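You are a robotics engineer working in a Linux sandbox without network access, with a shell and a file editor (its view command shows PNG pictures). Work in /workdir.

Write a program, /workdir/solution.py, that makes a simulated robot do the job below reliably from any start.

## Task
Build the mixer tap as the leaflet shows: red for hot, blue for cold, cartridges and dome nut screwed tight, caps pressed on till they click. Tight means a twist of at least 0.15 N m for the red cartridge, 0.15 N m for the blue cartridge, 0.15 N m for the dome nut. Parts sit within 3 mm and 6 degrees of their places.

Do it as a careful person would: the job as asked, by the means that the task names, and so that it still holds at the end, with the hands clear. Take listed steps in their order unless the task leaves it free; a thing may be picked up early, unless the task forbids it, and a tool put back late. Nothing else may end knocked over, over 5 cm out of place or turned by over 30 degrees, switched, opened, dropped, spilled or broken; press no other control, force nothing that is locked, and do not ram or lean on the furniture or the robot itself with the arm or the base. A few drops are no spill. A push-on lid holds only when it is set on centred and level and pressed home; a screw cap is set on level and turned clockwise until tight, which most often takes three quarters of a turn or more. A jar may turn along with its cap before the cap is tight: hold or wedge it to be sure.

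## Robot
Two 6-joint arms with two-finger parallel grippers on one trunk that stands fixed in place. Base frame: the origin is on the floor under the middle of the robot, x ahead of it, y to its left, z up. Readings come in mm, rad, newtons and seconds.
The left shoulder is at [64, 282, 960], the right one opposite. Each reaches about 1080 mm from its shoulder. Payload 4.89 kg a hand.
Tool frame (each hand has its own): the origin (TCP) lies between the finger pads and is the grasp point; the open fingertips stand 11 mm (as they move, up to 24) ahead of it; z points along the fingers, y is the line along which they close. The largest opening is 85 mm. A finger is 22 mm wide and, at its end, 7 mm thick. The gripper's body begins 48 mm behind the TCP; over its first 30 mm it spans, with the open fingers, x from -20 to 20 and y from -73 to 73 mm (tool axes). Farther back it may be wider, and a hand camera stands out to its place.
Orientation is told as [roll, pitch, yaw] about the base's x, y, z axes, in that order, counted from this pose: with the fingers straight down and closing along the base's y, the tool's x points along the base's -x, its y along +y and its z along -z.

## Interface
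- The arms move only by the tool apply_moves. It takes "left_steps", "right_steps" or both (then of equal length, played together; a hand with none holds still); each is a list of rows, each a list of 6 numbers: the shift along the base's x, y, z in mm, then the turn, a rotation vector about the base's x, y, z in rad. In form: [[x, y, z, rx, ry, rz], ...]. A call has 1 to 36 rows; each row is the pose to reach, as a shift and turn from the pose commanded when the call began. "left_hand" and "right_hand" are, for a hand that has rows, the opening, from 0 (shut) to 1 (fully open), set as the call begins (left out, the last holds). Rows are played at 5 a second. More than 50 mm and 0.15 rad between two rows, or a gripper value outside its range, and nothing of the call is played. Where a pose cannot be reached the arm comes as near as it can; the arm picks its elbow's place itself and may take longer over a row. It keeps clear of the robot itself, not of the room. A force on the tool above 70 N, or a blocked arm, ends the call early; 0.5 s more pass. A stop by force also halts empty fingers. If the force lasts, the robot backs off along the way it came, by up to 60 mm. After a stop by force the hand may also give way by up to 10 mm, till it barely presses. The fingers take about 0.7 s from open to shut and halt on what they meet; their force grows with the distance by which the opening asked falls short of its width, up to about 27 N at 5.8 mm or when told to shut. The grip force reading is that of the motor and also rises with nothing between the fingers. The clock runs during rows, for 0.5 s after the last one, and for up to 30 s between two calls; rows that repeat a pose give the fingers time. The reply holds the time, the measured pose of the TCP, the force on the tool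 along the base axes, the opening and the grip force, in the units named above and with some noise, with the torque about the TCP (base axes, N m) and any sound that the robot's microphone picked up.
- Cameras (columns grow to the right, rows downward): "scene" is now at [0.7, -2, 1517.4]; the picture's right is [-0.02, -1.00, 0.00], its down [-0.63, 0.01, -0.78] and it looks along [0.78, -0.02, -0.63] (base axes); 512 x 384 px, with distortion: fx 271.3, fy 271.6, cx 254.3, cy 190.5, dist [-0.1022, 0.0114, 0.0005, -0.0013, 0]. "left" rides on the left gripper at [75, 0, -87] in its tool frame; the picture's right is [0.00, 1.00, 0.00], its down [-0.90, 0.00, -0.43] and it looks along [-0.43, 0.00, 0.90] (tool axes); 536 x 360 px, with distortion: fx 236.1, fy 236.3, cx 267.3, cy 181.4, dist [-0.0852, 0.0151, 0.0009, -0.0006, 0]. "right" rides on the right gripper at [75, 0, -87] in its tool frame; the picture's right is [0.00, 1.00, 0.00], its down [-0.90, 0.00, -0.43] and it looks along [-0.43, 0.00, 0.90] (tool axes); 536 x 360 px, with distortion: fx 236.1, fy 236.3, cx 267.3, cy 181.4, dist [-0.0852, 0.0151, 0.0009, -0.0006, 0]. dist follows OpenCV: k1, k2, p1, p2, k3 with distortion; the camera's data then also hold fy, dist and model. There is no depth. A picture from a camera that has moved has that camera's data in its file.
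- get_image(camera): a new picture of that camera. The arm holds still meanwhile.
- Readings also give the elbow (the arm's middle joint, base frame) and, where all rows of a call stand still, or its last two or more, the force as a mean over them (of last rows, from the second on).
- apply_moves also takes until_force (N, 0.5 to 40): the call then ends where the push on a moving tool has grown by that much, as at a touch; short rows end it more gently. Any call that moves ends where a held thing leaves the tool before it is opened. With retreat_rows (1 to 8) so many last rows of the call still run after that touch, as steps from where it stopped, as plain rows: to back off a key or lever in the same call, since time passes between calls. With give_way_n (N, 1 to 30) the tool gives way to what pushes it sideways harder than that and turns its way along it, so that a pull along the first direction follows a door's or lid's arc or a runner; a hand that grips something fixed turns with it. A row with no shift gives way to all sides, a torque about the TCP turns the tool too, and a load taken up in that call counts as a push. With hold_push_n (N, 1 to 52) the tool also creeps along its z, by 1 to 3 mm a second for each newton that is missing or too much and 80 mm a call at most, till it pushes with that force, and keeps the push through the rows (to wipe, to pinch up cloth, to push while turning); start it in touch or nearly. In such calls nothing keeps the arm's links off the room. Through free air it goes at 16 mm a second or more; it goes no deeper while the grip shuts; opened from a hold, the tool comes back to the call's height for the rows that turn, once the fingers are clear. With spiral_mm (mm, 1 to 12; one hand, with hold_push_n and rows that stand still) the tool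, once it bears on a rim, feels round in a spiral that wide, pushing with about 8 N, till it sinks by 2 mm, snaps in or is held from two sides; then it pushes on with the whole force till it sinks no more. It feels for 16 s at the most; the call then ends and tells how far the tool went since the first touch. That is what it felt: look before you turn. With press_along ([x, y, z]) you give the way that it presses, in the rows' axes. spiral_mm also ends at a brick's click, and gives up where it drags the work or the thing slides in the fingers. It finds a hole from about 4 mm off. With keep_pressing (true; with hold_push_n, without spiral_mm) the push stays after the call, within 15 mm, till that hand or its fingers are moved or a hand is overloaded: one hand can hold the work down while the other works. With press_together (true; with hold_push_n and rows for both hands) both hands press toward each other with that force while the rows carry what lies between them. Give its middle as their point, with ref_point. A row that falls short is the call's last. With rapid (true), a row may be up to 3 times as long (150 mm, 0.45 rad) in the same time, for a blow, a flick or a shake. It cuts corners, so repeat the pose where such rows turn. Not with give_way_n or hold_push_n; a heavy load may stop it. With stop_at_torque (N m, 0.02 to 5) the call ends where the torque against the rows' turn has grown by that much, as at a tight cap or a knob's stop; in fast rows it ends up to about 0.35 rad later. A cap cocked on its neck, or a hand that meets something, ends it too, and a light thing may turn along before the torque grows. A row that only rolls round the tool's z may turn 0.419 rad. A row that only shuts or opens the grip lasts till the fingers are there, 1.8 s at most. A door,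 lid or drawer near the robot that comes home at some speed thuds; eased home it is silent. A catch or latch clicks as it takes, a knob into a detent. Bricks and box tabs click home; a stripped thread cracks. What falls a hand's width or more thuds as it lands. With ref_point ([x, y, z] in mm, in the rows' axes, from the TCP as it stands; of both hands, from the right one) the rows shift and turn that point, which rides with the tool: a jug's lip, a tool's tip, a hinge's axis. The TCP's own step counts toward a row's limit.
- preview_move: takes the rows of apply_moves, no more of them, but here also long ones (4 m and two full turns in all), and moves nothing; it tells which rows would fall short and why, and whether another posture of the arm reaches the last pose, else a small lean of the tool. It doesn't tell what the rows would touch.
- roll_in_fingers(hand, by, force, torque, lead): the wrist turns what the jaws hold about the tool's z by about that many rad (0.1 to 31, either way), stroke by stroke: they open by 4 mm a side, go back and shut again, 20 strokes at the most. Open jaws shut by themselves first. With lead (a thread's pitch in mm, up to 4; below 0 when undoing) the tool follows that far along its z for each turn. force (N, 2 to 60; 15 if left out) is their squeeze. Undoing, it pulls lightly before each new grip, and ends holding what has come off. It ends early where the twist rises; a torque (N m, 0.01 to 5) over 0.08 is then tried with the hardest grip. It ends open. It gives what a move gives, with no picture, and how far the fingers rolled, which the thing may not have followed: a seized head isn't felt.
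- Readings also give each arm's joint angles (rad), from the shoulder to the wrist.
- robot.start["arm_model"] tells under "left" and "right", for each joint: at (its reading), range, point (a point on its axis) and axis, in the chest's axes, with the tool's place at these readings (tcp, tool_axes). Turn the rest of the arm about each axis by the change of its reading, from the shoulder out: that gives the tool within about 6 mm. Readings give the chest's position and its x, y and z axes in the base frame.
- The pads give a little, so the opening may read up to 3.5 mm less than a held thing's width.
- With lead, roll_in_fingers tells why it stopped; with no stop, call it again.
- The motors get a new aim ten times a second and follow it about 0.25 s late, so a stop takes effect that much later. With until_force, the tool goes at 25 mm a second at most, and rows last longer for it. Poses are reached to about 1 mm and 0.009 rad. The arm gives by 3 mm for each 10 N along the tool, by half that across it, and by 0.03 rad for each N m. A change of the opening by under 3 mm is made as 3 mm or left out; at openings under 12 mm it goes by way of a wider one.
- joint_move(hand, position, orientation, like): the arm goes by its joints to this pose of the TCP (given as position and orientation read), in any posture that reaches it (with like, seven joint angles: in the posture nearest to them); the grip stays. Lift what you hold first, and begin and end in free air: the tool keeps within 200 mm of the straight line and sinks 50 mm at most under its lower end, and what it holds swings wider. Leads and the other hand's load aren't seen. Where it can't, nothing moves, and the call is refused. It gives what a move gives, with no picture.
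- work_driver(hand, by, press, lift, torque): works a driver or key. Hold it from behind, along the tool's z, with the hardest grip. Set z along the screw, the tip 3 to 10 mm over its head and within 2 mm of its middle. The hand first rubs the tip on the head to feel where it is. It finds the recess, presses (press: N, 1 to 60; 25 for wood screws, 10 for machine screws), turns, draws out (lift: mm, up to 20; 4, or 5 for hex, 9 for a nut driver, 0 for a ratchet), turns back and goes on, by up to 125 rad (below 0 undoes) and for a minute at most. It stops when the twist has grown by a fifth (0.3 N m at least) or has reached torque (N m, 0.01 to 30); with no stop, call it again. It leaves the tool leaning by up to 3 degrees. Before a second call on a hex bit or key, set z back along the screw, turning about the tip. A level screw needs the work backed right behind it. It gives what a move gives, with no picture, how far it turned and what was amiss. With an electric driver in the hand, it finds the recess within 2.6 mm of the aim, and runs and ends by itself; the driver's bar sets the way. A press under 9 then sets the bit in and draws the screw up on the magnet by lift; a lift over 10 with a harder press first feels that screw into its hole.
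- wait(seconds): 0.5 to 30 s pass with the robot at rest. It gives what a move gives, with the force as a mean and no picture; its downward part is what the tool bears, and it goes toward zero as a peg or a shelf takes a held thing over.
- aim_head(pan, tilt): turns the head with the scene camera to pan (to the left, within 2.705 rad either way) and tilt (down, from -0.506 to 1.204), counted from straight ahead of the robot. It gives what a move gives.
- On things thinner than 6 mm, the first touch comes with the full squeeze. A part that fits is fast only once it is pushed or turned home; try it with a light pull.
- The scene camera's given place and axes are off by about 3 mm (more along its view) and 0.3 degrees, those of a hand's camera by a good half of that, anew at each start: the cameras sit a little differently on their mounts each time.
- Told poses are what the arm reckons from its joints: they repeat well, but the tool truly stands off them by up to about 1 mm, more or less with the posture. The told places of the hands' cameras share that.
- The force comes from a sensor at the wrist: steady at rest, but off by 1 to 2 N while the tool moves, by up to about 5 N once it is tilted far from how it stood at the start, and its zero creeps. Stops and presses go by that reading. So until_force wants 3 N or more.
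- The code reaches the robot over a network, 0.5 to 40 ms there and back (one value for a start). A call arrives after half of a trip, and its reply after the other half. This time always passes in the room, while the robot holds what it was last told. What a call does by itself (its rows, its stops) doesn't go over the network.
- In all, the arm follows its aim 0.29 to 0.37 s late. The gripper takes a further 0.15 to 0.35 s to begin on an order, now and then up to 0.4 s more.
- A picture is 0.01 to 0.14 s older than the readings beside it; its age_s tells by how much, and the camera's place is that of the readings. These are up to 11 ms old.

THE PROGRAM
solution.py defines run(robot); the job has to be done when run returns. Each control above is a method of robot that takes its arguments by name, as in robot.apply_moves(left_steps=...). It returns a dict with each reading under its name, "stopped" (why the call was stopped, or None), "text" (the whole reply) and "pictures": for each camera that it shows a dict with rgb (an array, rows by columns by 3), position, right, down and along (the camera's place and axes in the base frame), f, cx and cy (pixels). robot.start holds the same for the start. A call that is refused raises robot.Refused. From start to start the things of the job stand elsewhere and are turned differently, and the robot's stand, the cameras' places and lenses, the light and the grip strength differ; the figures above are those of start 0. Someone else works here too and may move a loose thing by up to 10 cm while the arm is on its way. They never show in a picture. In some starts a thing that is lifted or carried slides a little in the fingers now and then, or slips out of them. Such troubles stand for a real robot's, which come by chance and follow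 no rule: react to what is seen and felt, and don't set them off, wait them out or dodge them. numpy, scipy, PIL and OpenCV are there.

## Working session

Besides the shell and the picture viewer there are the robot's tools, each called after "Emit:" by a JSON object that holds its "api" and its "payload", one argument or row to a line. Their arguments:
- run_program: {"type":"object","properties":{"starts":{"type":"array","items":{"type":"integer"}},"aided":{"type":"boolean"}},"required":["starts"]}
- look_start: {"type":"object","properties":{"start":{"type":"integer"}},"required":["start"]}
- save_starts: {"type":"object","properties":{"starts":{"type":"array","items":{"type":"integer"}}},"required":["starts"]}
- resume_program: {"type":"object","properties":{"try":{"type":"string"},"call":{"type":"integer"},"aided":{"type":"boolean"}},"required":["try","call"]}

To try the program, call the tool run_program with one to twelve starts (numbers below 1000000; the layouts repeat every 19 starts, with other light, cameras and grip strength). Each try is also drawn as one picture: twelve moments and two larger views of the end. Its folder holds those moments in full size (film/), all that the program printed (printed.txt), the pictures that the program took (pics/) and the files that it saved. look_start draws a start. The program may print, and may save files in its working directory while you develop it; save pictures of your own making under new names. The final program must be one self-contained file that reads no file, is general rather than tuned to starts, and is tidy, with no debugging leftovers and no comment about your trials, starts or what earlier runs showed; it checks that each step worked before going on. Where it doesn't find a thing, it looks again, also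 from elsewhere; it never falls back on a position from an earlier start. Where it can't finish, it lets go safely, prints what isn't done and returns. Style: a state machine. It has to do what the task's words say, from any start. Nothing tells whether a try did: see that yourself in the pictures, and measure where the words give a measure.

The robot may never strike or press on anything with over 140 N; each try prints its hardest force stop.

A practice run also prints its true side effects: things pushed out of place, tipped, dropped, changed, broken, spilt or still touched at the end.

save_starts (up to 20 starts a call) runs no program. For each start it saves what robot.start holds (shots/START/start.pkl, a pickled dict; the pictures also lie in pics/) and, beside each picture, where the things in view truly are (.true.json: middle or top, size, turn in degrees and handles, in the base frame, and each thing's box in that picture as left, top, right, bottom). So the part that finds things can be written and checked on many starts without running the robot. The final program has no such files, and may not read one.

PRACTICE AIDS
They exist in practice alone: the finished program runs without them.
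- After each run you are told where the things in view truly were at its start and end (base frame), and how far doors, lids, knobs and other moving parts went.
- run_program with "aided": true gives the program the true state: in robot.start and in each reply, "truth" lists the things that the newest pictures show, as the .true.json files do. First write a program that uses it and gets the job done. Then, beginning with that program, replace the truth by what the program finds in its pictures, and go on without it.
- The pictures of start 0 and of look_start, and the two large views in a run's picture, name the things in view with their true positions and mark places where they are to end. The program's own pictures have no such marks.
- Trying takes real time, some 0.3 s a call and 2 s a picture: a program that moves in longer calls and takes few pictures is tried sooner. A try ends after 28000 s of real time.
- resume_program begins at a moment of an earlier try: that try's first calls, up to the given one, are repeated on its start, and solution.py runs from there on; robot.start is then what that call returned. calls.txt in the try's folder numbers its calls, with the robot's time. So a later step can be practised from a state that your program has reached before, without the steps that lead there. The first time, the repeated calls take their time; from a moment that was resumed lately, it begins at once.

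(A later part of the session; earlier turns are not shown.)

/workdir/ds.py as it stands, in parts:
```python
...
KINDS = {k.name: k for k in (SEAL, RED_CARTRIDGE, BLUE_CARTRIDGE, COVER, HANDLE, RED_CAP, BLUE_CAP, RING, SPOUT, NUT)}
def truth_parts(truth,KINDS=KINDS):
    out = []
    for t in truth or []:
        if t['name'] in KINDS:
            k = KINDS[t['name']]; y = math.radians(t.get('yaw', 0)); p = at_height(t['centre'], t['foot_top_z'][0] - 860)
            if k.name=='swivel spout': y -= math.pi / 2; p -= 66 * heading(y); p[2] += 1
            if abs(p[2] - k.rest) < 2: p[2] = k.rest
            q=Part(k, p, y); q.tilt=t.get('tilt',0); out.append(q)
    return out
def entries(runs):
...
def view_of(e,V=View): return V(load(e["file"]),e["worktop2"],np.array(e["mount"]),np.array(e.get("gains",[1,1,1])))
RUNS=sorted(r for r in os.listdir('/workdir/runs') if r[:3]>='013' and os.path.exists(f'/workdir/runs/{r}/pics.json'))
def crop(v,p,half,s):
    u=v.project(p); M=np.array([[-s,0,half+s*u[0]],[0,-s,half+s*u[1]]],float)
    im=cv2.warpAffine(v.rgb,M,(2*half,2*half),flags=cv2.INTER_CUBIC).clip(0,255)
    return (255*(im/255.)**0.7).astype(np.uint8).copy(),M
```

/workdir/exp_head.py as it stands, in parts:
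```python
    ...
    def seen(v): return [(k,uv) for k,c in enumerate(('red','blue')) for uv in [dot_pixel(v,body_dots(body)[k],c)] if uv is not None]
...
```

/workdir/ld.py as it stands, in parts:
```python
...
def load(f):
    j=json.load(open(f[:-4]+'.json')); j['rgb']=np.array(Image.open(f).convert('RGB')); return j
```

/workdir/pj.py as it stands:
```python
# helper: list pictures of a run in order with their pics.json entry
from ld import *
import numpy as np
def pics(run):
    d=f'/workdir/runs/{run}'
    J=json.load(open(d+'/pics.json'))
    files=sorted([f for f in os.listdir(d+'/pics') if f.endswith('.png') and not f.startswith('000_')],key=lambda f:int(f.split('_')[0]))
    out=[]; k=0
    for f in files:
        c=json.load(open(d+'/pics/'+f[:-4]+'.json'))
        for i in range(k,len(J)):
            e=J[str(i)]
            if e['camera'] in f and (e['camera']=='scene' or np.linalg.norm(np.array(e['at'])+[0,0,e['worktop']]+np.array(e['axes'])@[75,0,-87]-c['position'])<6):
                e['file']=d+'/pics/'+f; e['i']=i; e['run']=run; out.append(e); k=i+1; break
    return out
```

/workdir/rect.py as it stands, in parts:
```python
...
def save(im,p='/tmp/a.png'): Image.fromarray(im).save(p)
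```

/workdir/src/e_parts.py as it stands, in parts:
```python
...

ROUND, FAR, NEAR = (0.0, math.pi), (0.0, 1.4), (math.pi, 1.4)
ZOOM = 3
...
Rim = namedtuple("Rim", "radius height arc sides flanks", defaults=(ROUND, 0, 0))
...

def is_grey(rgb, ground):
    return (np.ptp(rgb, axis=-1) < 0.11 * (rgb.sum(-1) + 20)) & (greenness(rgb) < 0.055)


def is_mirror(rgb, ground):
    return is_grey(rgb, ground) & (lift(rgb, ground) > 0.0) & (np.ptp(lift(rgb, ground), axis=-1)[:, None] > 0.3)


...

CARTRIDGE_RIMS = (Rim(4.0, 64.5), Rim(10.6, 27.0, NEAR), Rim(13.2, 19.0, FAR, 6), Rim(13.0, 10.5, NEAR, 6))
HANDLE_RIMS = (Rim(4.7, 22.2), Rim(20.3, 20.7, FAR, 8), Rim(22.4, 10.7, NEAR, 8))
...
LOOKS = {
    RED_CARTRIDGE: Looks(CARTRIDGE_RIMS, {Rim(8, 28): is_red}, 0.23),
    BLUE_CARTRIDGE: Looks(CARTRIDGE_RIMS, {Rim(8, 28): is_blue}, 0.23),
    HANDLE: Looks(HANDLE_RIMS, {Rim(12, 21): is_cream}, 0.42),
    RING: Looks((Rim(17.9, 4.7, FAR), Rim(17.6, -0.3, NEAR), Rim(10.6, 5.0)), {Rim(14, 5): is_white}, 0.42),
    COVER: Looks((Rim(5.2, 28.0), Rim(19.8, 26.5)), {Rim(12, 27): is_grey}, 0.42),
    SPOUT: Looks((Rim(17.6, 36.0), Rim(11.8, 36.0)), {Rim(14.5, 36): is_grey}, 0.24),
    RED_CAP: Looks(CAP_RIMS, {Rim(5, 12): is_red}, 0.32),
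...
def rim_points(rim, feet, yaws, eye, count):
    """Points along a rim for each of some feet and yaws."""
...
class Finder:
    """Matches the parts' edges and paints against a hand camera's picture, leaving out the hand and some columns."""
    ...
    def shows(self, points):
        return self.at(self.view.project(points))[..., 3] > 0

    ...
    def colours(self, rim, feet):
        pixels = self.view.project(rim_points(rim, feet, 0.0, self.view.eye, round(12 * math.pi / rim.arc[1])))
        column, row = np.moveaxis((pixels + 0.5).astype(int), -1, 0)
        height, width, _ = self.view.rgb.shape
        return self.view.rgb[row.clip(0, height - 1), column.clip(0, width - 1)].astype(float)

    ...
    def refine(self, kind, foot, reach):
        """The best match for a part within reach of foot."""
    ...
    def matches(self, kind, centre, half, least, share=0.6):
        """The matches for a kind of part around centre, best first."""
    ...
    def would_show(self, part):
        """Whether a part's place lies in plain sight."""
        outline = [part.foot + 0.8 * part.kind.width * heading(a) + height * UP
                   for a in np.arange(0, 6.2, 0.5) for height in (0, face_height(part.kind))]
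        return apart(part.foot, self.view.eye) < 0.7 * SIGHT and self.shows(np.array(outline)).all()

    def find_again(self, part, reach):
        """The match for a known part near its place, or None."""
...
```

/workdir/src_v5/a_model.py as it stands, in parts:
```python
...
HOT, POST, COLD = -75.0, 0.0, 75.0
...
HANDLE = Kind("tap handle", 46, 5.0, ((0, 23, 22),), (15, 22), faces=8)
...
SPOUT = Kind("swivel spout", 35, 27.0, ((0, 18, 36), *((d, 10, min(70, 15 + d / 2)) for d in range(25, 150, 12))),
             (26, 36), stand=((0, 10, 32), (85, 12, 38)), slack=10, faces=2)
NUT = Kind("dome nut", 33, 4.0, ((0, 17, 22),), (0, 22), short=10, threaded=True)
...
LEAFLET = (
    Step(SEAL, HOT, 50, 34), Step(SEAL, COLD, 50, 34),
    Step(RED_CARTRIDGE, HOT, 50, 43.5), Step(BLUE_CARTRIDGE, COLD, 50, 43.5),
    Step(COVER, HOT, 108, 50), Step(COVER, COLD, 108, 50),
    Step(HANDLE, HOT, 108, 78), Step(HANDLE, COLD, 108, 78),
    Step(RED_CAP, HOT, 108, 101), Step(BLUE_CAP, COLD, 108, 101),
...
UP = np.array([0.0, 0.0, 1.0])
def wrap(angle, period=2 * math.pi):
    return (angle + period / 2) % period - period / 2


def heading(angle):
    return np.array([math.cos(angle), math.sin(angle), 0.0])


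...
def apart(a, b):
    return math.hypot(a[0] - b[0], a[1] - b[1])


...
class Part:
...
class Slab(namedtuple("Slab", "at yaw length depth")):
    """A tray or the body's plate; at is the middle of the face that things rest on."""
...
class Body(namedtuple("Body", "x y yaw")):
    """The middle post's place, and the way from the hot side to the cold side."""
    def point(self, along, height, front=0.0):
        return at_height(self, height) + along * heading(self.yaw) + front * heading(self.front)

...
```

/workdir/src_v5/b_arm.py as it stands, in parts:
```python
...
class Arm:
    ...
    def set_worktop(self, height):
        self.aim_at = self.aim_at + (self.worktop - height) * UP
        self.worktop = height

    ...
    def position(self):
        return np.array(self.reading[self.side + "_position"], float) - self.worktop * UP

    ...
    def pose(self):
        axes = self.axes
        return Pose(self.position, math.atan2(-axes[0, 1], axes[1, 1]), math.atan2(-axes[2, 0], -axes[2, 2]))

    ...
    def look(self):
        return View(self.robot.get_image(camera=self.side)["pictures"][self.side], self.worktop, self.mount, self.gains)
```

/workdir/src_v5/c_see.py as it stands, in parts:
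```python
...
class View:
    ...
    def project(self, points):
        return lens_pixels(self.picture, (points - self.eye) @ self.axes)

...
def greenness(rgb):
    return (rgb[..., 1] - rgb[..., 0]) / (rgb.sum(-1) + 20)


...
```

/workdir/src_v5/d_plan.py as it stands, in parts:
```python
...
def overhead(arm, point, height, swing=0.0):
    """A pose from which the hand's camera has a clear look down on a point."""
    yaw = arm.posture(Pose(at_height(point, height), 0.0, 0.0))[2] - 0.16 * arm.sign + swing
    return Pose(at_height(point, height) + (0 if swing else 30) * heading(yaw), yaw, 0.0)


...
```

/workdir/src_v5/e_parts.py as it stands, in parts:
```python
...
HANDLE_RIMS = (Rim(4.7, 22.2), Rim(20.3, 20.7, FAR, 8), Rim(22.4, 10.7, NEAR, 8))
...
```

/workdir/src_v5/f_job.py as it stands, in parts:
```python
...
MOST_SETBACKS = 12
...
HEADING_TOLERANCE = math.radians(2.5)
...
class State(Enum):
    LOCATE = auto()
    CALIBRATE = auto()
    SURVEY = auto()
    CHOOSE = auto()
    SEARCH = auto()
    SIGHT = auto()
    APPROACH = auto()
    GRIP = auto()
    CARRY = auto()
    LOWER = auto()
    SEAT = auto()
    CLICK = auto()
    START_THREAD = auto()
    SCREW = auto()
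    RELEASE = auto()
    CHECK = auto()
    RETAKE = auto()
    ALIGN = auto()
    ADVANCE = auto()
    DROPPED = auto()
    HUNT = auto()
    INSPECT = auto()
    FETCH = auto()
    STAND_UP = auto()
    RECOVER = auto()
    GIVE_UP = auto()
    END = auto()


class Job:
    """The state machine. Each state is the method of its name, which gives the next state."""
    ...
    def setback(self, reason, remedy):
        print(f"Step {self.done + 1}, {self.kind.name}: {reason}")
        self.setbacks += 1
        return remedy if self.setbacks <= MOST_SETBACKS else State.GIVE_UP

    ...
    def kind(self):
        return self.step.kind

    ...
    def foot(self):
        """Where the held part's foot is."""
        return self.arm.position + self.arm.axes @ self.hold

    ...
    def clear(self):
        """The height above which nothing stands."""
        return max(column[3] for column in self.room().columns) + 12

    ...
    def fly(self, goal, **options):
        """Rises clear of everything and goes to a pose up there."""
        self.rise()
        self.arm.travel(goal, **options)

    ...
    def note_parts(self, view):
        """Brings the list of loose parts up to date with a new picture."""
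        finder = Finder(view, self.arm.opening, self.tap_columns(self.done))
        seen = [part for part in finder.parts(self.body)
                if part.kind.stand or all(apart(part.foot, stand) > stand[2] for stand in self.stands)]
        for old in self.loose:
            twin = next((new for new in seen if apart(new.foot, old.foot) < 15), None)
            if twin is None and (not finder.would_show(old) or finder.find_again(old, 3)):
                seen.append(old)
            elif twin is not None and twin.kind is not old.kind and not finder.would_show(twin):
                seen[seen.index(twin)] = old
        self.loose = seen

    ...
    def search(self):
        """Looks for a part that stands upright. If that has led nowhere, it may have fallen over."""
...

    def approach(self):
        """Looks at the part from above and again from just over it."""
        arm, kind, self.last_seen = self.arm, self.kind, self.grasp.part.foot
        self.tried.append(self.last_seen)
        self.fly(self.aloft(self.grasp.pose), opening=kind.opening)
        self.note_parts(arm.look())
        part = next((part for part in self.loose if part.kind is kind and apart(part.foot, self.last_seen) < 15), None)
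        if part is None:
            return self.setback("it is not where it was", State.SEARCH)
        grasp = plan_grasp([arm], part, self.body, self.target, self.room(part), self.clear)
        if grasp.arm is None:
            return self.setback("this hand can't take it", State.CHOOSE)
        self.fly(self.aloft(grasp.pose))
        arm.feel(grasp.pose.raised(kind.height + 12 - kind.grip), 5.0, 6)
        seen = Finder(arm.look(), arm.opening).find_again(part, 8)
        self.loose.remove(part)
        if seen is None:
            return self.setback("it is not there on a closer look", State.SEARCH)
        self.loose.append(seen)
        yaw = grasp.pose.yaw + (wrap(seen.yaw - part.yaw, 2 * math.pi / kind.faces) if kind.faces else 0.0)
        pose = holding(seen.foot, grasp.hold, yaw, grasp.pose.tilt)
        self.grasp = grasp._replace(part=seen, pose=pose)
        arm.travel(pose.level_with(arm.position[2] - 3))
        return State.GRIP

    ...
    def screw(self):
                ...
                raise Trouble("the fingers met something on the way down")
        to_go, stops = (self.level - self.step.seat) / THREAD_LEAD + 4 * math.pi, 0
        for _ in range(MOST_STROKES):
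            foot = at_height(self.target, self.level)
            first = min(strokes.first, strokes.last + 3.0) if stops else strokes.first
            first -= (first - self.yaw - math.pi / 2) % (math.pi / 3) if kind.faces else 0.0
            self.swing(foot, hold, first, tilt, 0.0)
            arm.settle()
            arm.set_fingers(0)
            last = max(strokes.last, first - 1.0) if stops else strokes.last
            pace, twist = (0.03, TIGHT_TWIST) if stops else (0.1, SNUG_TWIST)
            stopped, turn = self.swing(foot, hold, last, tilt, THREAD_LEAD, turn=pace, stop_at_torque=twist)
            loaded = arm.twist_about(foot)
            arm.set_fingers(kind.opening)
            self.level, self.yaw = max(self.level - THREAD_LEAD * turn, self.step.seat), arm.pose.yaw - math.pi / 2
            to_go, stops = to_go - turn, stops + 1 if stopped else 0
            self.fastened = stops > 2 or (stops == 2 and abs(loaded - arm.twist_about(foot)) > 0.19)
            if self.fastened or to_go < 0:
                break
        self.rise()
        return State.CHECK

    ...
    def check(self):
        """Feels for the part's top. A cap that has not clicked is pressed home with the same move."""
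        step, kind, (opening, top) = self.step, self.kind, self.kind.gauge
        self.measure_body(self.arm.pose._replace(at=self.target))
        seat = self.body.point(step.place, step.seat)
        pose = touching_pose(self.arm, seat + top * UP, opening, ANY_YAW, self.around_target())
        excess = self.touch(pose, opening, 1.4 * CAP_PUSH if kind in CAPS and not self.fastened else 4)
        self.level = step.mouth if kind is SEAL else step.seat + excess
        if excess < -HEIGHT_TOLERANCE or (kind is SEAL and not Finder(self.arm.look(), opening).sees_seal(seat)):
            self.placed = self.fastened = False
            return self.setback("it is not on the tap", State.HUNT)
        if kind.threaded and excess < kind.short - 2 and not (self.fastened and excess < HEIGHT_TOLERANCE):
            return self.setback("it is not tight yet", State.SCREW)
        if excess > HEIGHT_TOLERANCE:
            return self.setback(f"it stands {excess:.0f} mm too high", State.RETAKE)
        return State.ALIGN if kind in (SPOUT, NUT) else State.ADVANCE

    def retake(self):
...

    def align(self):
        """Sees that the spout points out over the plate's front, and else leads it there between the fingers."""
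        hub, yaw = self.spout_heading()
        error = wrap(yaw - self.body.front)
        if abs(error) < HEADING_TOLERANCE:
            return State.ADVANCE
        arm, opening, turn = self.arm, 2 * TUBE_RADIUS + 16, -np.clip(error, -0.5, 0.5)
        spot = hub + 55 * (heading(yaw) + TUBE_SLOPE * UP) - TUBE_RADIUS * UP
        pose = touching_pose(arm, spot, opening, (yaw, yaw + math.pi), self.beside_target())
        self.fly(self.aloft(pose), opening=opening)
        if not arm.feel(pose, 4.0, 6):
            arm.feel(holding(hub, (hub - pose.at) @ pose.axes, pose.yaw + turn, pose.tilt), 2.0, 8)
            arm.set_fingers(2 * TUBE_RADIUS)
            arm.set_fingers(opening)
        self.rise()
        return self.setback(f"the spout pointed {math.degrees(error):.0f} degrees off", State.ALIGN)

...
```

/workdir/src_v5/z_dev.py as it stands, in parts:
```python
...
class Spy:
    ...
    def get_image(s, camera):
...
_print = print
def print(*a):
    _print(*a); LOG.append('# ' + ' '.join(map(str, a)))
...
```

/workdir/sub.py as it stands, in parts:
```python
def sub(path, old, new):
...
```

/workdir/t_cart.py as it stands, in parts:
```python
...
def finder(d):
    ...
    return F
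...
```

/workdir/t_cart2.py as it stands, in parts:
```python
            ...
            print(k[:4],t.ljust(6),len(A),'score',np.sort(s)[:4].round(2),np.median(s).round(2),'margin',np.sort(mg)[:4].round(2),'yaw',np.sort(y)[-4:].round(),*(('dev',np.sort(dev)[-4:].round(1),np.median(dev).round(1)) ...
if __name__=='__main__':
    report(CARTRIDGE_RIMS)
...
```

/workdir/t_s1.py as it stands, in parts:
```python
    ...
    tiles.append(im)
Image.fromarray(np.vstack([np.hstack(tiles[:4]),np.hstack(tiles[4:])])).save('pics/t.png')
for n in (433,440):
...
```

```bash
cd /workdir && export OMP_NUM_THREADS=1 OPENBLAS_NUM_THREADS=1; python - <<'E'
from sub import sub
sub('e_parts.py','ROUND, FAR, NEAR = (0.0, math.pi), (0.0, 1.4), (math.pi, 1.4)','ROUND, FAR_HALF, FAR, NEAR = (0.0, math.pi), (0.0, math.pi / 2), (0.0, 1.4), (math.pi, 1.4)')
sub('e_parts.py','CARTRIDGE_RIMS = (Rim(4.0, 64.5), Rim(10.6, 27.0, NEAR), Rim(13.2, 19.0, FAR, 6), Rim(13.0, 10.5, NEAR, 6))','''CARTRIDGE_RIMS = (Rim(4.0, 64.0, FAR_HALF, flanks=30), Rim(10.7, 27.5, FAR_HALF, flanks=7), Rim(10.5, 19.0, NEAR),
                  Rim(13.0, 10.5, NEAR, 6))''')
sub('e_parts.py','{Rim(8, 28): is_red}, 0.23)','{Rim(8, 28): is_red}, 0.25)')
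sub('e_parts.py','{Rim(8, 28): is_blue}, 0.23)','{Rim(8, 28): is_blue}, 0.25)')
E
cat > t_all.py <<'E'
from ds import *
exec(src('e'))
from multiprocessing import Pool
def collect():
    D=[]
    for r in [r for r in RUNS if r[:3] in('021','025','026','028')]:
        E=entries([r])
        g={e['camera']:e.get('gains',[1,1,1]) for e in E if e['done']>0}
        for done,st in enumerate(LEAFLET):
            k=st.kind
            A=[e for e in E if e['done']==done and e['state']=='approach'][:2]
            if len(A)<2 or A[1]['i']!=A[0]['i']+1: continue
            L=[x for x in A[1]['loose'] if x[0]==k.name]
            if not L: continue
            x=min(L,key=lambda x:apart(x[1],A[1]['at'])); foot=np.array(x[1]); S=[e for e in E if e['state']=='survey' and apart(e['at'],foot)<150][:1]
            for t,e in zip(('above','close','survey'),A+S):
                e['gains']=g.get(e['camera'],[1,1,1])
                D.append(dict(t=t,e=e,k=k.name,foot=foot,yaw=x[2],run=r,done=done))
    return D
class Crop(Finder):
    def __init__(s,d):
        F=Finder(view_of(d['e']),d['e']['w']); s.view=F.view; s.bright=F.bright; s.view.rgb=np.uint8(s.view.rgb.clip(0,255))
        R=130 if d['k']=='swivel spout' else 36
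        px=F.view.project(np.array([d['foot']+R*heading(a)+h*UP for a in range(7) for h in (0,KINDS[d['k']].height+5)]))*ZOOM
        s.o=px.min(0).clip(0).astype(int); hi=px.max(0).astype(int)
        s.slopes=F.slopes[s.o[1]:hi[1],s.o[0]:hi[0]].copy()
    def at(s,pixels):
        column,row=np.moveaxis((pixels*ZOOM+ZOOM/2).astype(int)-s.o,-1,0)
        return s.slopes[row.clip(0,s.slopes.shape[0]-1),column.clip(0,s.slopes.shape[1]-1)]
def best(i):
    d=D[i]; F=d.get('F') or Crop(d); ms=F.matches(KINDS[d['k']],d['foot']+np.r_[np.random.default_rng(i).uniform(-1,1,2),0],8,0.05,0.3)
    if not ms: return None
    m=ms[0]; sec=max([x.score for x in ms if apart(x.foot,m.foot)>2.5],default=0)
    return m.foot,m.yaw,m.score,sec
def report():
    with Pool(2) as P: R=P.map(best,range(len(D)))
    for d,r in zip(D,R): d['r']=r
    for k in dict.fromkeys(d['k'] for d in D):
        for t in ('survey','above','close'):
            A=[d for d in D if d['k']==k and d['t']==t and d['r']]
            s=np.array([d['r'][2] for d in A]); mg=np.array([d['r'][2]-d['r'][3] for d in A]); dev=[]; dy=[]
            for d in A:
                o=[x for x in D if x['run']==d['run'] and x['done']==d['done'] and x['t']=='above'][0]
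                if o['r'] and t!='above' and o['e']['camera']==d['e']['camera']: dev.append(apart(o['r'][0],d['r'][0])); dy.append(abs(math.degrees(wrap(o['r'][1]-d['r'][1],2*math.pi/max(KINDS[k].faces,1)))))
            print(k[:9].ljust(9),t.ljust(6),len(A),'least',LOOKS[KINDS[k]].least,'score',np.sort(s)[:3].round(2),np.median(s).round(2),'margin',np.sort(mg)[:2].round(2),*(('dev',np.sort(dev)[-3:].round(1),np.median(dev).round(1),'yaw',np.sort(dy)[-3:].round()) if dev else ()))
if not os.path.exists('all.pkl'): pickle.dump(collect(),open('all.pkl','wb'))
D=pickle.load(open('all.pkl','rb'))
if __name__=='__main__': report()
E
time python t_all.py
```

```text
rubber se survey 70 least 0.36 score [0.45 0.46 0.46] 0.53 margin [0.45 0.46] dev [0.7 0.7 1.1] 0.4 yaw [0. 0. 0.]
rubber se above  72 least 0.36 score [0.42 0.43 0.43] 0.52 margin [0.42 0.43]
rubber se close  66 least 0.36 score [0.38 0.38 0.4 ] 0.48 margin [0.38 0.38] dev [0.9 1.  1.3] 0.4 yaw [0. 0. 0.]
red cartr survey 36 least 0.25 score [0.33 0.34 0.35] 0.38 margin [0.33 0.34] dev [1.1 1.1 1.7] 0.6 yaw [4. 5. 5.]
red cartr above  36 least 0.25 score [0.34 0.35 0.35] 0.4 margin [0.34 0.35]
red cartr close  36 least 0.25 score [0.3  0.32 0.35] 0.41 margin [0.3  0.32] dev [1.2 1.6 1.7] 0.5 yaw [3. 3. 3.]
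blue cart survey 36 least 0.25 score [0.28 0.29 0.32] 0.37 margin [0.28 0.29] dev [1.2 1.3 1.5] 0.7 yaw [ 5.  6. 29.]
blue cart above  36 least 0.25 score [0.39 0.39 0.39] 0.42 margin [0.39 0.39]
blue cart close  36 least 0.25 score [0.38 0.39 0.4 ] 0.43 margin [0.38 0.39] dev [1.1 1.1 1.2] 0.5 yaw [4. 4. 4.]
chrome co survey 67 least 0.42 score [0.6 0.6 0.6] 0.65 margin [0.47 0.48] dev [1.1 4.1 7.5] 0.4 yaw [0. 0. 0.]
chrome co above  68 least 0.42 score [0.57 0.58 0.59] 0.66 margin [0.57 0.58]
chrome co close  67 least 0.42 score [0.55 0.6  0.6 ] 0.65 margin [0.44 0.45] dev [0.8 0.8 0.9] 0.4 yaw [0. 0. 0.]
tap handl survey 67 least 0.42 score [0.6  0.6  0.62] 0.65 margin [0.5  0.51] dev [0.9 1.  1. ] 0.4 yaw [2. 3. 3.]
tap handl above  67 least 0.42 score [0.59 0.61 0.61] 0.65 margin [0.59 0.61]
tap handl close  66 least 0.42 score [0.45 0.45 0.46] 0.57 margin [0.36 0.45] dev [0.7 0.8 1.1] 0.3 yaw [ 6.  7. 10.]
blue hand survey 35 least 0.32 score [0.41 0.43 0.43] 0.47 margin [0.41 0.43] dev [2.  2.  2.1] 0.8 yaw [0. 0. 0.]
blue hand above  35 least 0.32 score [0.42 0.44 0.44] 0.47 margin [0.42 0.44]
blue hand close  35 least 0.32 score [0.38 0.4  0.4 ] 0.45 margin [0.38 0.4 ] dev [1.6 2.  2. ] 0.6 yaw [0. 0. 0.]
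glide rin survey 68 least 0.42 score [0.62 0.63 0.64] 0.69 margin [0.62 0.63] dev [1.  1.  1.5] 0.4 yaw [0. 0. 0.]
glide rin above  68 least 0.42 score [0.62 0.62 0.62] 0.68 margin [0.62 0.62]
glide rin close  68 least 0.42 score [0.57 0.6  0.6 ] 0.65 margin [0.57 0.6 ] dev [1. 1. 1.] 0.5 yaw [0. 0. 0.]
dome nut  survey 35 least 0.24 score [0.25 0.3  0.31] 0.37 margin [0.13 0.25] dev [3.4 5.9 6.9] 1.0 yaw [0. 0. 0.]
dome nut  above  35 least 0.24 score [0.25 0.27 0.28] 0.4 margin [0.02 0.06]
dome nut  close  34 least 0.24 score [0.37 0.37 0.38] 0.42 margin [0.27 0.37] dev [3.1 5.1 7.5] 1.2 yaw [0. 0. 0.]
red handl survey 34 least 0.32 score [0.44 0.46 0.46] 0.52 margin [0.44 0.46] dev [0.9 1.1 1.1] 0.5 yaw [0. 0. 0.]
red handl above  34 least 0.32 score [0.51 0.51 0.52] 0.56 margin [0.51 0.51]
red handl close  33 least 0.32 score [0.43 0.48 0.51] 0.54 margin [0.43 0.48] dev [0.7 0.8 1.3] 0.5 yaw [0. 0. 0.]
swivel sp survey 26 least 0.24 score [0.35 0.37 0.37] 0.4 margin [0.35 0.37] dev [0.9 1.1 1.6] 0.6 yaw [2. 2. 4.]
swivel sp above  26 least 0.24 score [0.36 0.38 0.4 ] 0.43 margin [0.36 0.38]
swivel sp close  26 least 0.24 score [0.29 0.31 0.32] 0.42 margin [0.29 0.31] dev [0.7 0.9 1. ] 0.4 yaw [1. 1. 2.]
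real	1m30.463s
user	2m43.246s
sys	0m15.039s
```

```bash
cd /workdir && export OMP_NUM_THREADS=1 OPENBLAS_NUM_THREADS=1; cat > t_n2.py <<'E'
import t_all
from t_all import *
D[:]=[d for d in D if d['k']=='dome nut']
for d in D: d['F']=Crop(d)
if __name__=='__main__':
    report()
    C={d['run']:d for d in D if d['t']=='close' and d['r']}
    A=sorted([d for d in D if d['t']!='close' and d['run'] in C and d['r']],key=lambda d:-apart(d['r'][0],C[d['run']]['r'][0]))[:6]
    rows=[]
    for L in (A,[C[d['run']] for d in A]):
        row=[]
        for d in L:
            v=d['F'].view; foot=C[d['run']]['r'][0]
            im,M=crop(v,foot+10*UP,130,5 if d['t']!='close' else 2.6)
            for rim in LOOKS[NUT].rims:
                px=v.project(rim_points(rim,foot[None],0.0,v.eye,20)[0])
                for p in px@M[:,:2].T+M[:,2]: cv2.circle(im,(int(p[0]+.5),int(p[1]+.5)),1,(255,0,255),-1)
            cv2.putText(im,f"{d['run'][-2:]} {d['t']} {apart(d['r'][0],foot):.1f}",(2,12),0,.45,(255,255,0),1)
            row.append(im)
        rows.append(np.hstack(row))
    Image.fromarray(np.vstack(rows)).save('pics/t.png')
E
python t_n2.py
```

```text
dome nut  survey 35 least 0.24 score [0.24 0.31 0.31] 0.36 margin [0.03 0.31] dev [2.3 3.9 7.3] 1.1 yaw [0. 0. 0.]
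dome nut  above  35 least 0.24 score [0.25 0.28 0.29] 0.41 margin [0.02 0.03]
dome nut  close  34 least 0.24 score [0.37 0.37 0.39] 0.42 margin [0.37 0.37] dev [2.9 3.  7.7] 1.1 yaw [0. 0. 0.]
```

View /workdir/pics/t.png

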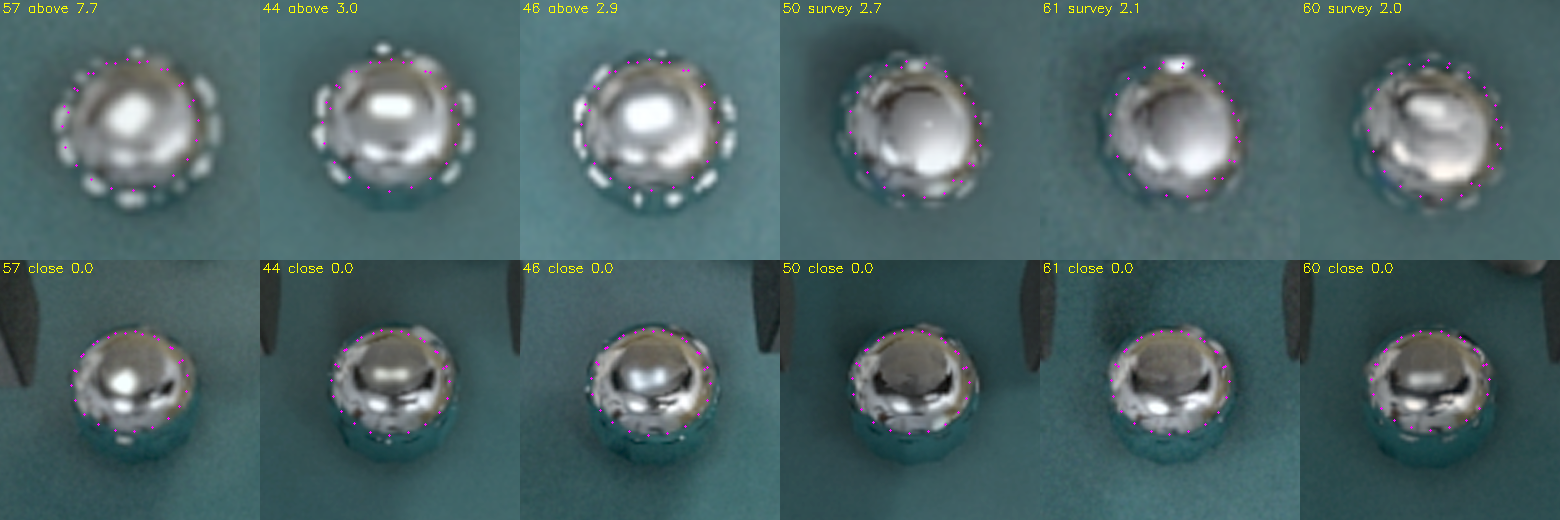

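```bash
cd /workdir && export OMP_NUM_THREADS=1 OPENBLAS_NUM_THREADS=1; cat > t_p1.py <<'E'
from t_all import *
def one(i):
    d=D[i]; F=d['F']=Crop(d); r=best(i); k=KINDS[d['k']]; del d['F']
    f=(r[0] if r else d['foot'])[None]
    ground=np.median(F.ground(k,f),axis=1,keepdims=True)
    c=F.colours(next(iter(LOOKS[k].paints)),f)[0]
    return [float(test(F.colours(rim,f),ground).mean()) for rim,test in LOOKS[k].paints.items()], r is None, np.median(np.ptp(c,axis=1)/(c.sum(1)+20)), np.median(greenness(c))
with Pool(2) as P: R=P.map(one,range(len(D)))
for k in dict.fromkeys(d['k'] for d in D):
    print(k,*[f"{t} {np.sort([min(r[0]) for d,r in zip(D,R) if d['k']==k and d['t']==t and not r[1]])[:4].round(2)} miss {sum(r[1] for d,r in zip(D,R) if d['k']==k and d['t']==t)}" for t in('survey','above','close')],sep=' | ')
print(np.sort([r[2] for d,r in zip(D,R) if d['k']=='swivel spout'])[-8:].round(3),np.sort([r[3] for d,r in zip(D,R) if d['k']=='swivel spout'])[-8:].round(3))
E
python t_p1.py; python - <<'E'
import re,glob,collections,numpy as np
S=collections.defaultdict(list)
for f in sorted(glob.glob('/workdir/runs/02[1568]*/log.txt')):
    if '028_start75' in f: continue
    k=None
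    for l in open(f):
        if l.startswith('=='): k=l.split(None,3)[3].strip() if l.startswith('== screw') else None
        m=re.search(r"1r .*_hand': 0.0\}.* w(\d+\.\d)",l)
        if m and k: S[k].append(float(m.group(1)))
for k,v in S.items(): print(k,len(v),np.sort(v)[:5],np.median(v),np.sort(v)[-8:])
E
```

```text
rubber seal | survey [1. 1. 1. 1.] miss 2 | above [0.83 0.92 0.92 0.92] miss 0 | close [0.67 0.83 0.92 0.92] miss 6
red cartridge | survey [0.83 0.83 0.92 0.92] miss 0 | above [0.83 0.92 0.92 0.92] miss 0 | close [0.75 0.83 0.83 0.83] miss 0
blue cartridge | survey [0.75 0.83 0.83 0.83] miss 0 | above [0.75 0.75 0.75 0.75] miss 0 | close [0.75 0.75 0.75 0.75] miss 0
chrome cover | survey [1. 1. 1. 1.] miss 1 | above [1. 1. 1. 1.] miss 0 | close [1. 1. 1. 1.] miss 1
tap handle | survey [1. 1. 1. 1.] miss 0 | above [1. 1. 1. 1.] miss 0 | close [0.92 0.92 1.   1.  ] miss 1
blue handle cap | survey [1. 1. 1. 1.] miss 0 | above [1. 1. 1. 1.] miss 0 | close [1. 1. 1. 1.] miss 0
glide ring | survey [1. 1. 1. 1.] miss 0 | above [1. 1. 1. 1.] miss 0 | close [1. 1. 1. 1.] miss 0
dome nut | survey [0.67 0.67 0.67 0.67] miss 0 | above [0.67 0.67 0.67 0.67] miss 0 | close [0.5 0.5 0.5 0.5] miss 1
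red handle cap | survey [1. 1. 1. 1.] miss 0 | above [1. 1. 1. 1.] miss 0 | close [1. 1. 1. 1.] miss 1
swivel spout | survey [0.92 0.92 1.   1.  ] miss 0 | above [0.67 0.75 0.75 0.83] miss 0 | close [0.58 0.58 0.67 0.67] miss 0
[0.067 0.074 0.077 0.079 0.089 0.09  0.093 0.098] [0.    0.    0.    0.005 0.013 0.015 0.019 0.02 ]
red cartridge 135 [25.8 25.8 25.8 25.8 25.9] 26.0 [26.1 26.1 26.1 26.1 26.1 26.4 26.4 26.4]
blue cartridge 139 [25.8 25.8 25.8 25.8 25.8] 26.0 [26.1 26.1 26.1 26.1 26.1 26.1 26.1 26.1]
dome nut 239 [31.8 31.8 31.9 31.9 31.9] 32.5 [32.9 32.9 32.9 32.9 32.9 32.9 32.9 32.9]
```

```bash
cd /workdir && export OMP_NUM_THREADS=1 OPENBLAS_NUM_THREADS=1; cat > t_h2.py <<'E'
from ds import *
exec(src('e'))
import re
from multiprocessing import Pool
LOOKS[HANDLE]=LOOKS[HANDLE]._replace(rims=HANDLE_RIMS[1:])
def one(r):
  E=entries([r]); L=open(f'runs/{r}/log.txt').read().split('\n'); out=[]
  for pl,done in ((HOT,6),(COLD,7)):
    ys=[]
    for e in E:
        if e['done']<=done or e['state'] not in('carry','align','sight','check'): continue
        b=Body(*e['body']); foot=b.point(pl,78)
        if e['state']!='align' and not(e['state']=='carry' and e['done']==done+2): continue
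        v=view_of(e); F=Finder(v,e['w'])
        if F.shows(np.array([foot+22*UP+25*heading(a) for a in range(6)])).all():
            p=F.refine(HANDLE,foot,1); ys.append(f"{e['state'][0]}{math.degrees(wrap(p.yaw-b.yaw,math.pi/4)):+3.0f}({p.score:.2f})")
    i=[k for k,l in enumerate(L) if l.startswith(f'== seat {done} ')]
    if i:
        i=i[-1]; Fs=[re.search(r'F(\[.*?\])',l).group(1) for l in L[i-2:i] if 'F[' in l]
        g=[l for l in L[:i] if ' tilt ' in l and 'foot' in l][-1].split()
        out.append(f"{r[-2:]} {done} {g[0][0]} t{g[4]:>2} {L[i+1].strip():18} {Fs[-1]:18} {'spiral' if 'spiral' in L[i+2] else '':6} {' '.join(ys)}")
  return out
with Pool(2) as P:
    for o in P.map(one,[r for r in RUNS if r[:3] in sys.argv[1:]]): print(*o,sep='\n')
E
python t_h2.py 025 026 028
```

```text
44 6 l t 0 [-0.2 -0.6  0.2]   [-0.5, -1.0, 0.3]         
44 7 l t 5 [-0.3 -1.2  0.1]   [-0.9, -0.3, 0.5]         a -0(0.43) a -2(0.37)
45 6 l t 0 [ 0.3  0.1 -0. ]   [-0.3, -0.5, 1.2]         a -1(0.54) a -0(0.52)
45 7 l t 5 [-0.2  0.7 -0.3]   [-0.3, 0.8, 0.9]          
46 6 l t 0 [-0.2  0.6  0.1]   [0.1, 0.7, 1.5]           a +1(0.49) a +3(0.48)
46 7 l t 0 [0.  0.3 0.2]      [-0.1, 1.0, 0.6]          
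47 6 l t 0 [-0.2 -0.3  0.3]   [-0.6, -2.0, 1.6]         
47 7 l t 0 [-0.1 -0.3 -0.3]   [-0.7, -1.5, 0.3]         a +1(0.36) a +2(0.32)
48 6 l t 0 [-0.2  0.8 26.8]   [-0.8, 0.9, 0.2]   spiral 
48 7 l t 5 [ 0.3  1.3 30.5]   [-1.2, 2.6, -0.1]  spiral a +1(0.48) a +1(0.49)
49 6 l t 0 [-0.1 -0.1 -0.2]   [0.0, -0.4, 0.2]          
49 7 l t 0 [-0.4 -0.1  0. ]   [-0.2, -0.4, 0.7]         a -0(0.45) a -1(0.41)
50 6 l t 0 [ 0.  -0.4 -0.1]   [0.6, 0.7, 1.5]           
50 7 l t 5 [-0.3 -0.5 -0.1]   [-0.2, -0.3, 2.0]         a -0(0.48) a -1(0.47)
51 6 l t 5 [-0.5 -0.4 -0.1]   [0.1, 0.3, 0.4]           
51 7 l t18 [-0.2 -0.1 -0.1]   [-0.4, 1.2, 1.2]          a +4(0.39) a +4(0.37)
52 6 l t 0 [-0.3 -0.6 -0.1]   [0.5, -0.3, 1.2]          c +1(0.35) a +3(0.43)
52 7 l t10 [-0.6  0.  -0.2]   [-0.4, 0.0, 0.4]          a +4(0.37)
53 6 l t10 [-0.7  0.7 -0.1]   [0.0, 0.6, 1.4]           a +3(0.36) a -1(0.35)
53 7 l t 0 [ 0.5  0.6 27.2]   [0.4, 1.0, 0.2]    spiral 
54 6 l t 0 [-0.4  0.2 -0.1]   [-0.2, 0.0, 1.0]          
54 7 l t14 [ 0.   1.  -0.2]   [0.7, -0.3, 0.3]          a -2(0.52) a -4(0.50)
55 6 r t 0 [-0.6  0.3 26.9]   [-0.7, 0.4, -1.0]  spiral 
55 7 l t18 [0.5 0.3 0. ]      [-0.5, 0.6, 0.9]          a +8(0.53) a +9(0.53)
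56 6 l t 5 [-0.2  0.2  0.1]   [-0.5, 0.2, 3.2]          
56 7 l t14 [-0.2 -0.2  0.1]   [-1.5, 1.0, 2.2]          a +6(0.36) a +1(0.33)
57 6 l t 0 [ 0.3 -0.4 -0.2]   [0.1, 0.1, 0.4]           a +0(0.46) a +1(0.47)
57 7 l t14 [ 0.1 -0.1 -0.3]   [-0.7, -0.3, 1.0]         
58 6 l t 0 [ 0.3 -1.2  0.2]   [0.1, -0.6, 0.2]          
58 7 l t 5 [-0.6 -0.8  0.1]   [-0.3, -2.6, 0.4]         a +1(0.50) a +1(0.51)
59 6 r t 0 [ 0.9 -0.7 -0.1]   [0.7, -1.3, 1.1]          a -1(0.47) a +2(0.46)
59 7 l t 0 [0.1 0.5 0.1]      [0.4, -0.1, 0.6]          
60 6 l t 0 [-0.4 -0.4 -0.1]   [-0.7, -1.1, 1.6]         c +0(0.28) a +1(0.46)
60 7 l t 0 [-0.5 -0.5  5.5]   [0.1, -2.0, 0.8]   spiral a +8(0.31)
61 6 l t 0 [ 0.2  0.6 27.1]   [0.4, 0.5, 0.6]    spiral a +1(0.42) a -4(0.40)
61 7 r t 0 [ 0.1  0.1 -0. ]   [-0.6, -0.5, 1.2]         a +2(0.40) a +2(0.48)
62 6 l t 0 [ 0.5 -0.3  0.2]   [0.4, 0.0, 1.1]           a +2(0.50) a +0(0.49)
62 7 r t 5 [-0.4 -0.2 -0.1]   [0.5, -0.8, 0.4]          a +1(0.46) a +0(0.46)
63 6 l t 0 [-0.1 -0.3 -0.4]   [0.3, 0.1, 0.1]           
63 7 l t 5 [ 0.2 -0.6 -0.2]   [0.5, 0.0, 0.9]           a +2(0.40) a -0(0.38)
64 6 l t 0 [-0.2 -0.2  0.1]   [-1.6, 0.2, 0.2]          a +1(0.48) a +2(0.51)
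64 7 l t 5 [-0.4 -0.6 10.8]   [-1.0, -0.6, -0.3] spiral 
65 6 l t 0 [-0.2 -0.7  4. ]   [-0.1, -0.1, -0.3] spiral a -0(0.48) a -2(0.47)
65 7 l t 0 [-0.5 -0.6  0.1]   [0.1, 0.2, 0.8]           
66 6 l t 0 [0.1 0.1 0.1]      [-0.6, -0.3, 0.9]         
66 7 l t 0 [ 0.1  0.1 -0. ]   [0.0, -1.5, 0.7]          a -1(0.41) a -3(0.42)
67 6 l t 0 [0.5 0.5 0. ]      [0.1, 0.5, 2.0]           
67 7 l t 5 [ 0.5  0.4 27.2]   [-0.2, -0.7, 1.0]  spiral a +2(0.51) a +0(0.51)
70 6 l t 5 [-0.3 -0.3 -0.2]   [1.4, -1.8, 0.3]          
70 7 r t14 [-0.2  0.4  0.1]   [1.0, -0.3, 2.0]          a -1(0.34) a -1(0.33)
72 6 l t10 [-0.   0.3  0. ]   [-0.1, -0.1, 1.3]         a -0(0.41) a +1(0.44)
72 7 l t 0 [-0.   0.   0.2]   [-0.2, 0.2, 0.7]          
73 6 l t 0 [-0.1  0.3 -0.1]   [-0.6, 1.0, 0.8]          
73 7 l t14 [0.1 1.1 0.2]      [0.5, 1.0, 1.0]           a +6(0.49) a +7(0.48)
```

```bash
cd /workdir && cat hook_rec.py | head -30; ls runs/028_start73/*.pkl | tr '\n' ' '; grep -n "== choose" -A2 runs/028_start73/log.txt | cut -c1-60 | sed -n 25,40p
```

```text
def hook(job):
    """drop every part somewhere on its way, let the program recover it, and put it back upright"""
    import random
    rnd = random.Random(SEED + int(abs(job.robot.start['left_position'][0] * 1000 + job.robot.start['right_position'][1] * 77)))
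    OUT = SUM['drops'] = []
    carry0, hunt0, inspect0 = Job.carry, Job.hunt, Job.inspect
    def carry(self):
        arm = self.arm
        if OUT and OUT[-1]['step'] == self.done:
            OUT[-1]['ok'] = True; print('   RECOVERED', self.kind.name, self.setbacks)
            part = self.grasp.part
            self.rise(); self.robot.get_image(camera=arm.side)
            self.free_hand(); self.rise(); self.placed = False
            self.stands += [(*c[:2], c[2], c[3]) for c in part.columns()]; DONE.append(part)
            return nxt(self)
        DONE.extend(p for p in self.loose if p.kind is self.kind)
        goal = self.aloft(self.placing_pose())
        OUT.append(dict(step=self.done, name=self.kind.name, ok=False))
        try:
            self.rise(); s = arm.pose; f = max(0, rnd.uniform(-0.2, 0.85))
            y0, y1 = arm.unwound(s), arm.unwound(goal)
            arm.travel(Pose(s.at + f * (goal.at - s.at), y0 + f * (y1 - y0), s.tilt), stride=20)
            at = self.foot; arm.go(goal if f else s.raised(10), stride=rnd.choice((20, 45)), opening=self.kind.width + 6)
        except Slipped: at = self.foot
        self.setbacks += 1
        self.let_go(); self.last_seen = at; self.placed = False
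        return State.SEARCH if self.kind.stand and apart(at, self.grasp.part.foot) < 10 else State.HUNT
    DONE = []
    def nxt(self):
        while True:
runs/028_start73/state_141.pkl runs/028_start73/state_193.pkl runs/028_start73/state_219.pkl runs/028_start73/state_244.pkl runs/028_start73/state_251.pkl runs/028_start73/state_254.pkl runs/028_start73/state_280.pkl runs/028_start73/state_305.pkl runs/028_start73/state_331.pkl runs/028_start73/state_357.pkl runs/028_start73/state_38.pkl runs/028_start73/state_382.pkl runs/028_start73/state_408.pkl runs/028_start73/state_433.pkl runs/028_start73/state_64.pkl runs/028_start73/state_89.pkl 334:== choose 6 tap handle
335-== sight 6 tap handle
336-245 t580.6 l 6r [-14.7, 151.2, 0.2, 0.1, 0.3, 0.5]  > [8
--
350:== choose 6 tap handle
351-== sight 6 tap handle
352-255 t596.5 l 8r [-59.4, -254.4, -43.4, 0.0, 0.0, 0.1]  >
--
389:== choose 7 tap handle
390-== sight 7 tap handle
391-281 t641.5 l 5r [-71.8, -84.8, 0.6, -0.1, -0.2, -0.5]  >
--
427:== choose 8 red handle cap
428-306 t689.3 l 17r [-367.7, 560.0, 103.9, 0.1, 0.3, 0.5]  
429-== sight 8 red handle cap
--
```

```bash
cd /workdir && cat hook_spout.py | head -24; python - <<'E'
from sub import sub
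# spout: its top is a mirror
sub('e_parts.py','''def is_mirror(rgb, ground):''','''def is_not_green(rgb, ground):
    return greenness(rgb) < 0.055


def is_mirror(rgb, ground):''')
sub('e_parts.py','''def is_grey(rgb, ground):
    return (np.ptp(rgb, axis=-1) < 0.11 * (rgb.sum(-1) + 20)) & (greenness(rgb) < 0.055)


def is_not_green(rgb, ground):
    return greenness(rgb) < 0.055
''','''def is_grey(rgb, ground, tint=0.11):
    return (np.ptp(rgb, axis=-1) < tint * (rgb.sum(-1) + 20)) & (greenness(rgb) < 0.055)


def is_greyish(rgb, ground):
    return is_grey(rgb, ground, 0.18)
''')
sub('e_parts.py','{Rim(14.5, 36): is_grey}','{Rim(14.5, 36): is_greyish}')
sub('f_job.py','''            elif twin is not None and twin.kind is not old.kind and not finder.would_show(twin):
                seen[seen.index(twin)] = old
''','''            elif twin is not None and twin.kind is not old.kind:
                outranks = list(LOOKS).index(old.kind) < list(LOOKS).index(twin.kind) and finder.find_again(old, 3)
                if outranks or not finder.would_show(twin):
                    seen[seen.index(twin)] = old
''')
sub('f_job.py','find_again(part, 8)','find_again(part, 12)')
sub('f_job.py','''            arm.set_fingers(0)
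            last = max''','''            arm.set_fingers(0)
            if not -3 < arm.opening - kind.width < (4.5 if kind.faces else 2.5):
                arm.set_fingers(kind.opening)
                self.placed = False
                return self.setback("it does not stand in its thread", State.HUNT)
            last = max''')
sub('f_job.py','''        return State.ALIGN if kind in (SPOUT, NUT) else State.ADVANCE
''','''        return State.ALIGN if kind in (SPOUT, NUT) else State.SQUARE if kind is HANDLE else State.ADVANCE
''')
sub('f_job.py','''    def align(self):''','''    def square(self):
        """Sees that a handle stands square to the body, and else has it set on anew."""
        self.fly(overhead(self.arm, self.target, self.clear + 70), opening=0)
        self.yaw = Finder(self.arm.look(), 0).refine(HANDLE, self.target, 1.0).yaw
        error = wrap(self.yaw - self.body.yaw, 2 * math.pi / HANDLE.faces)
        if abs(error) < 1.5 * HEADING_TOLERANCE or self.setbacks > MOST_SETBACKS / 2:
            return State.ADVANCE
        return self.setback(f"it stood {math.degrees(error):.0f} degrees askew", State.RETAKE)

    def align(self):''')
sub('f_job.py','''    ALIGN = auto()''','''    SQUARE = auto()
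    ALIGN = auto()''')
E
cat > mkres.py <<'E'
# mkres.py RUN CALL [hookfile]: dev build that goes on from a saved state
import sys,pickle,subprocess,numpy as np
run,n=sys.argv[1],int(sys.argv[2])
S=pickle.load(open(f'/workdir/runs/{run}/state_{n}.pkl','rb'))
def L(x): return np.array(x,float).tolist()
txt=f'''
CALL0 = {n}
def restore(job):
    job.body = Body(*{L(S['body'])}); job.done = {S['done']}; job.stands = {[tuple(L(s)) for s in S['stands']]}
    job.trays = [Slab(np.array(t[0]), *t[1:]) for t in {[(L(t[0]),*L(t[1:])) for t in S['trays']]}]
    job.loose = [Part(KINDS[k], np.array(f), y, s) for k, f, y, s in {[(k,L(f),float(y),float(s)) for k,f,y,s in S['loose']]}]
    for a, (m, w, g) in zip(job.arms, {[(L(m),float(w),L(g)) for m,w,g in S['arms']]}):
        a.mount, a.gains, a.calibrated = np.array(m), np.array(g), True; a.set_worktop(w)
    job.arm = min(job.arms, key=lambda a: abs(a.position[1]) + a.position[2])
    loc = Job.locate
    def once(self):
        Job.locate = loc; return State.CHOOSE
    Job.locate = once
def hook(job): restore(job)
'''
if sys.argv[3:]: txt+=open('/workdir/'+sys.argv[3]).read()
open('/workdir/hook_tmp.py','w').write(txt)
subprocess.run(['/workdir/build.sh','dev','0','hook_tmp.py'])
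E
cat > hook_twist.py <<'E'
def hook(job):
    restore(job)
    R = []
    def peek(tag):
        job.robot.get_image(camera=job.arm.side)
        c = [t for t in job.robot.truth if t['name'] == 'tap handle']
        t = min(c, key=lambda t: apart(t['centre'], job.arm.position), default=None)
        if t: R.append(f"{tag} {math.degrees(wrap(math.radians(t['yaw']) - job.arm.pose.yaw, math.pi / 4)):+.0f}/{t.get('tilt')} w{job.arm.opening}")
    sf, sq, lo, lg = Arm.set_fingers, Job.square, Job.lower, Job.let_go
    def set_fingers(self, o):
        peek('pre' if o == 0 else f'down F{self.force}'); r = sf(self, o); peek('shut' if o == 0 else 'open'); return r
    def lower(self):
        peek('carried'); return lo(self)
    N = [0]
    def square(self):
        r = sq(self); t = min([t for t in job.robot.truth if t['name'] == 'tap handle'], key=lambda t: apart(t['centre'], self.target))
        _print(f"tilt {math.degrees(self.grasp.pose.tilt):.0f}", ' | '.join(R), f"|| end {math.degrees(wrap(math.radians(t['yaw']) - self.body.yaw, math.pi / 4)):+.0f} seen {math.degrees(wrap(self.yaw - self.body.yaw, math.pi / 4)):+.0f}"); R.clear()
        N[0] += 1; self.setbacks = 0
        return State.RETAKE if N[0] < 9 else State.END
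    Arm.set_fingers, Job.square, Job.lower = set_fingers, square, lower
E
python mkres.py 028_start73 280 hook_twist.py
```

```text
def hook(job):
    def grip(self):
        arm, part = self.arm, self.grasp.part
        off, w, z = ((0, 35, 8), (40, 17, 5), (0, 35, 25))[MODE]
        spot = part.foot + off * heading(part.yaw) + z * UP
        pose = holding(spot, tip_edge(w, 0), part.yaw - (MODE == 2) * math.pi / 2, 0.0)
        self.fly(self.aloft(pose), opening=w + 16)
        st = arm.feel(pose, 2.0, 4); z0 = arm.position[2] - pose.at[2]; arm.set_fingers(0); print(st, round(z0, 1), arm.force, round(arm.position[2] - pose.at[2], 1))
        self.hold = (part.foot - arm.position) @ arm.axes
        arm.feel(pose.raised(40), 4.0, 8)
        out = []
        try:
            for i in range(24):
                arm.travel(pose.raised(120)._replace(at=pose.at + (-60 * (i % 2), 100 * (i % 2), 120), yaw=pose.yaw + 0.8 * (i % 2)))
                if i % 2 == 0:
                    arm.look(); t = [t for t in self.robot.truth if 'spout' in t['name']]
                    if t: out.append((*((np.array(t[0]['centre']) - arm.position - arm.worktop * UP) @ arm.axes).round().astype(int).tolist(), t[0]['tilt']))
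        except Slipped: out.append(f'slip{i}')
        print(MODE, arm.opening, [o for k, o in enumerate(out) if k == 0 or isinstance(o, str) or np.abs(np.subtract(o, out[k - 1])).max() > 1], len(out))
        return State.END
    Job.grip = grip
```

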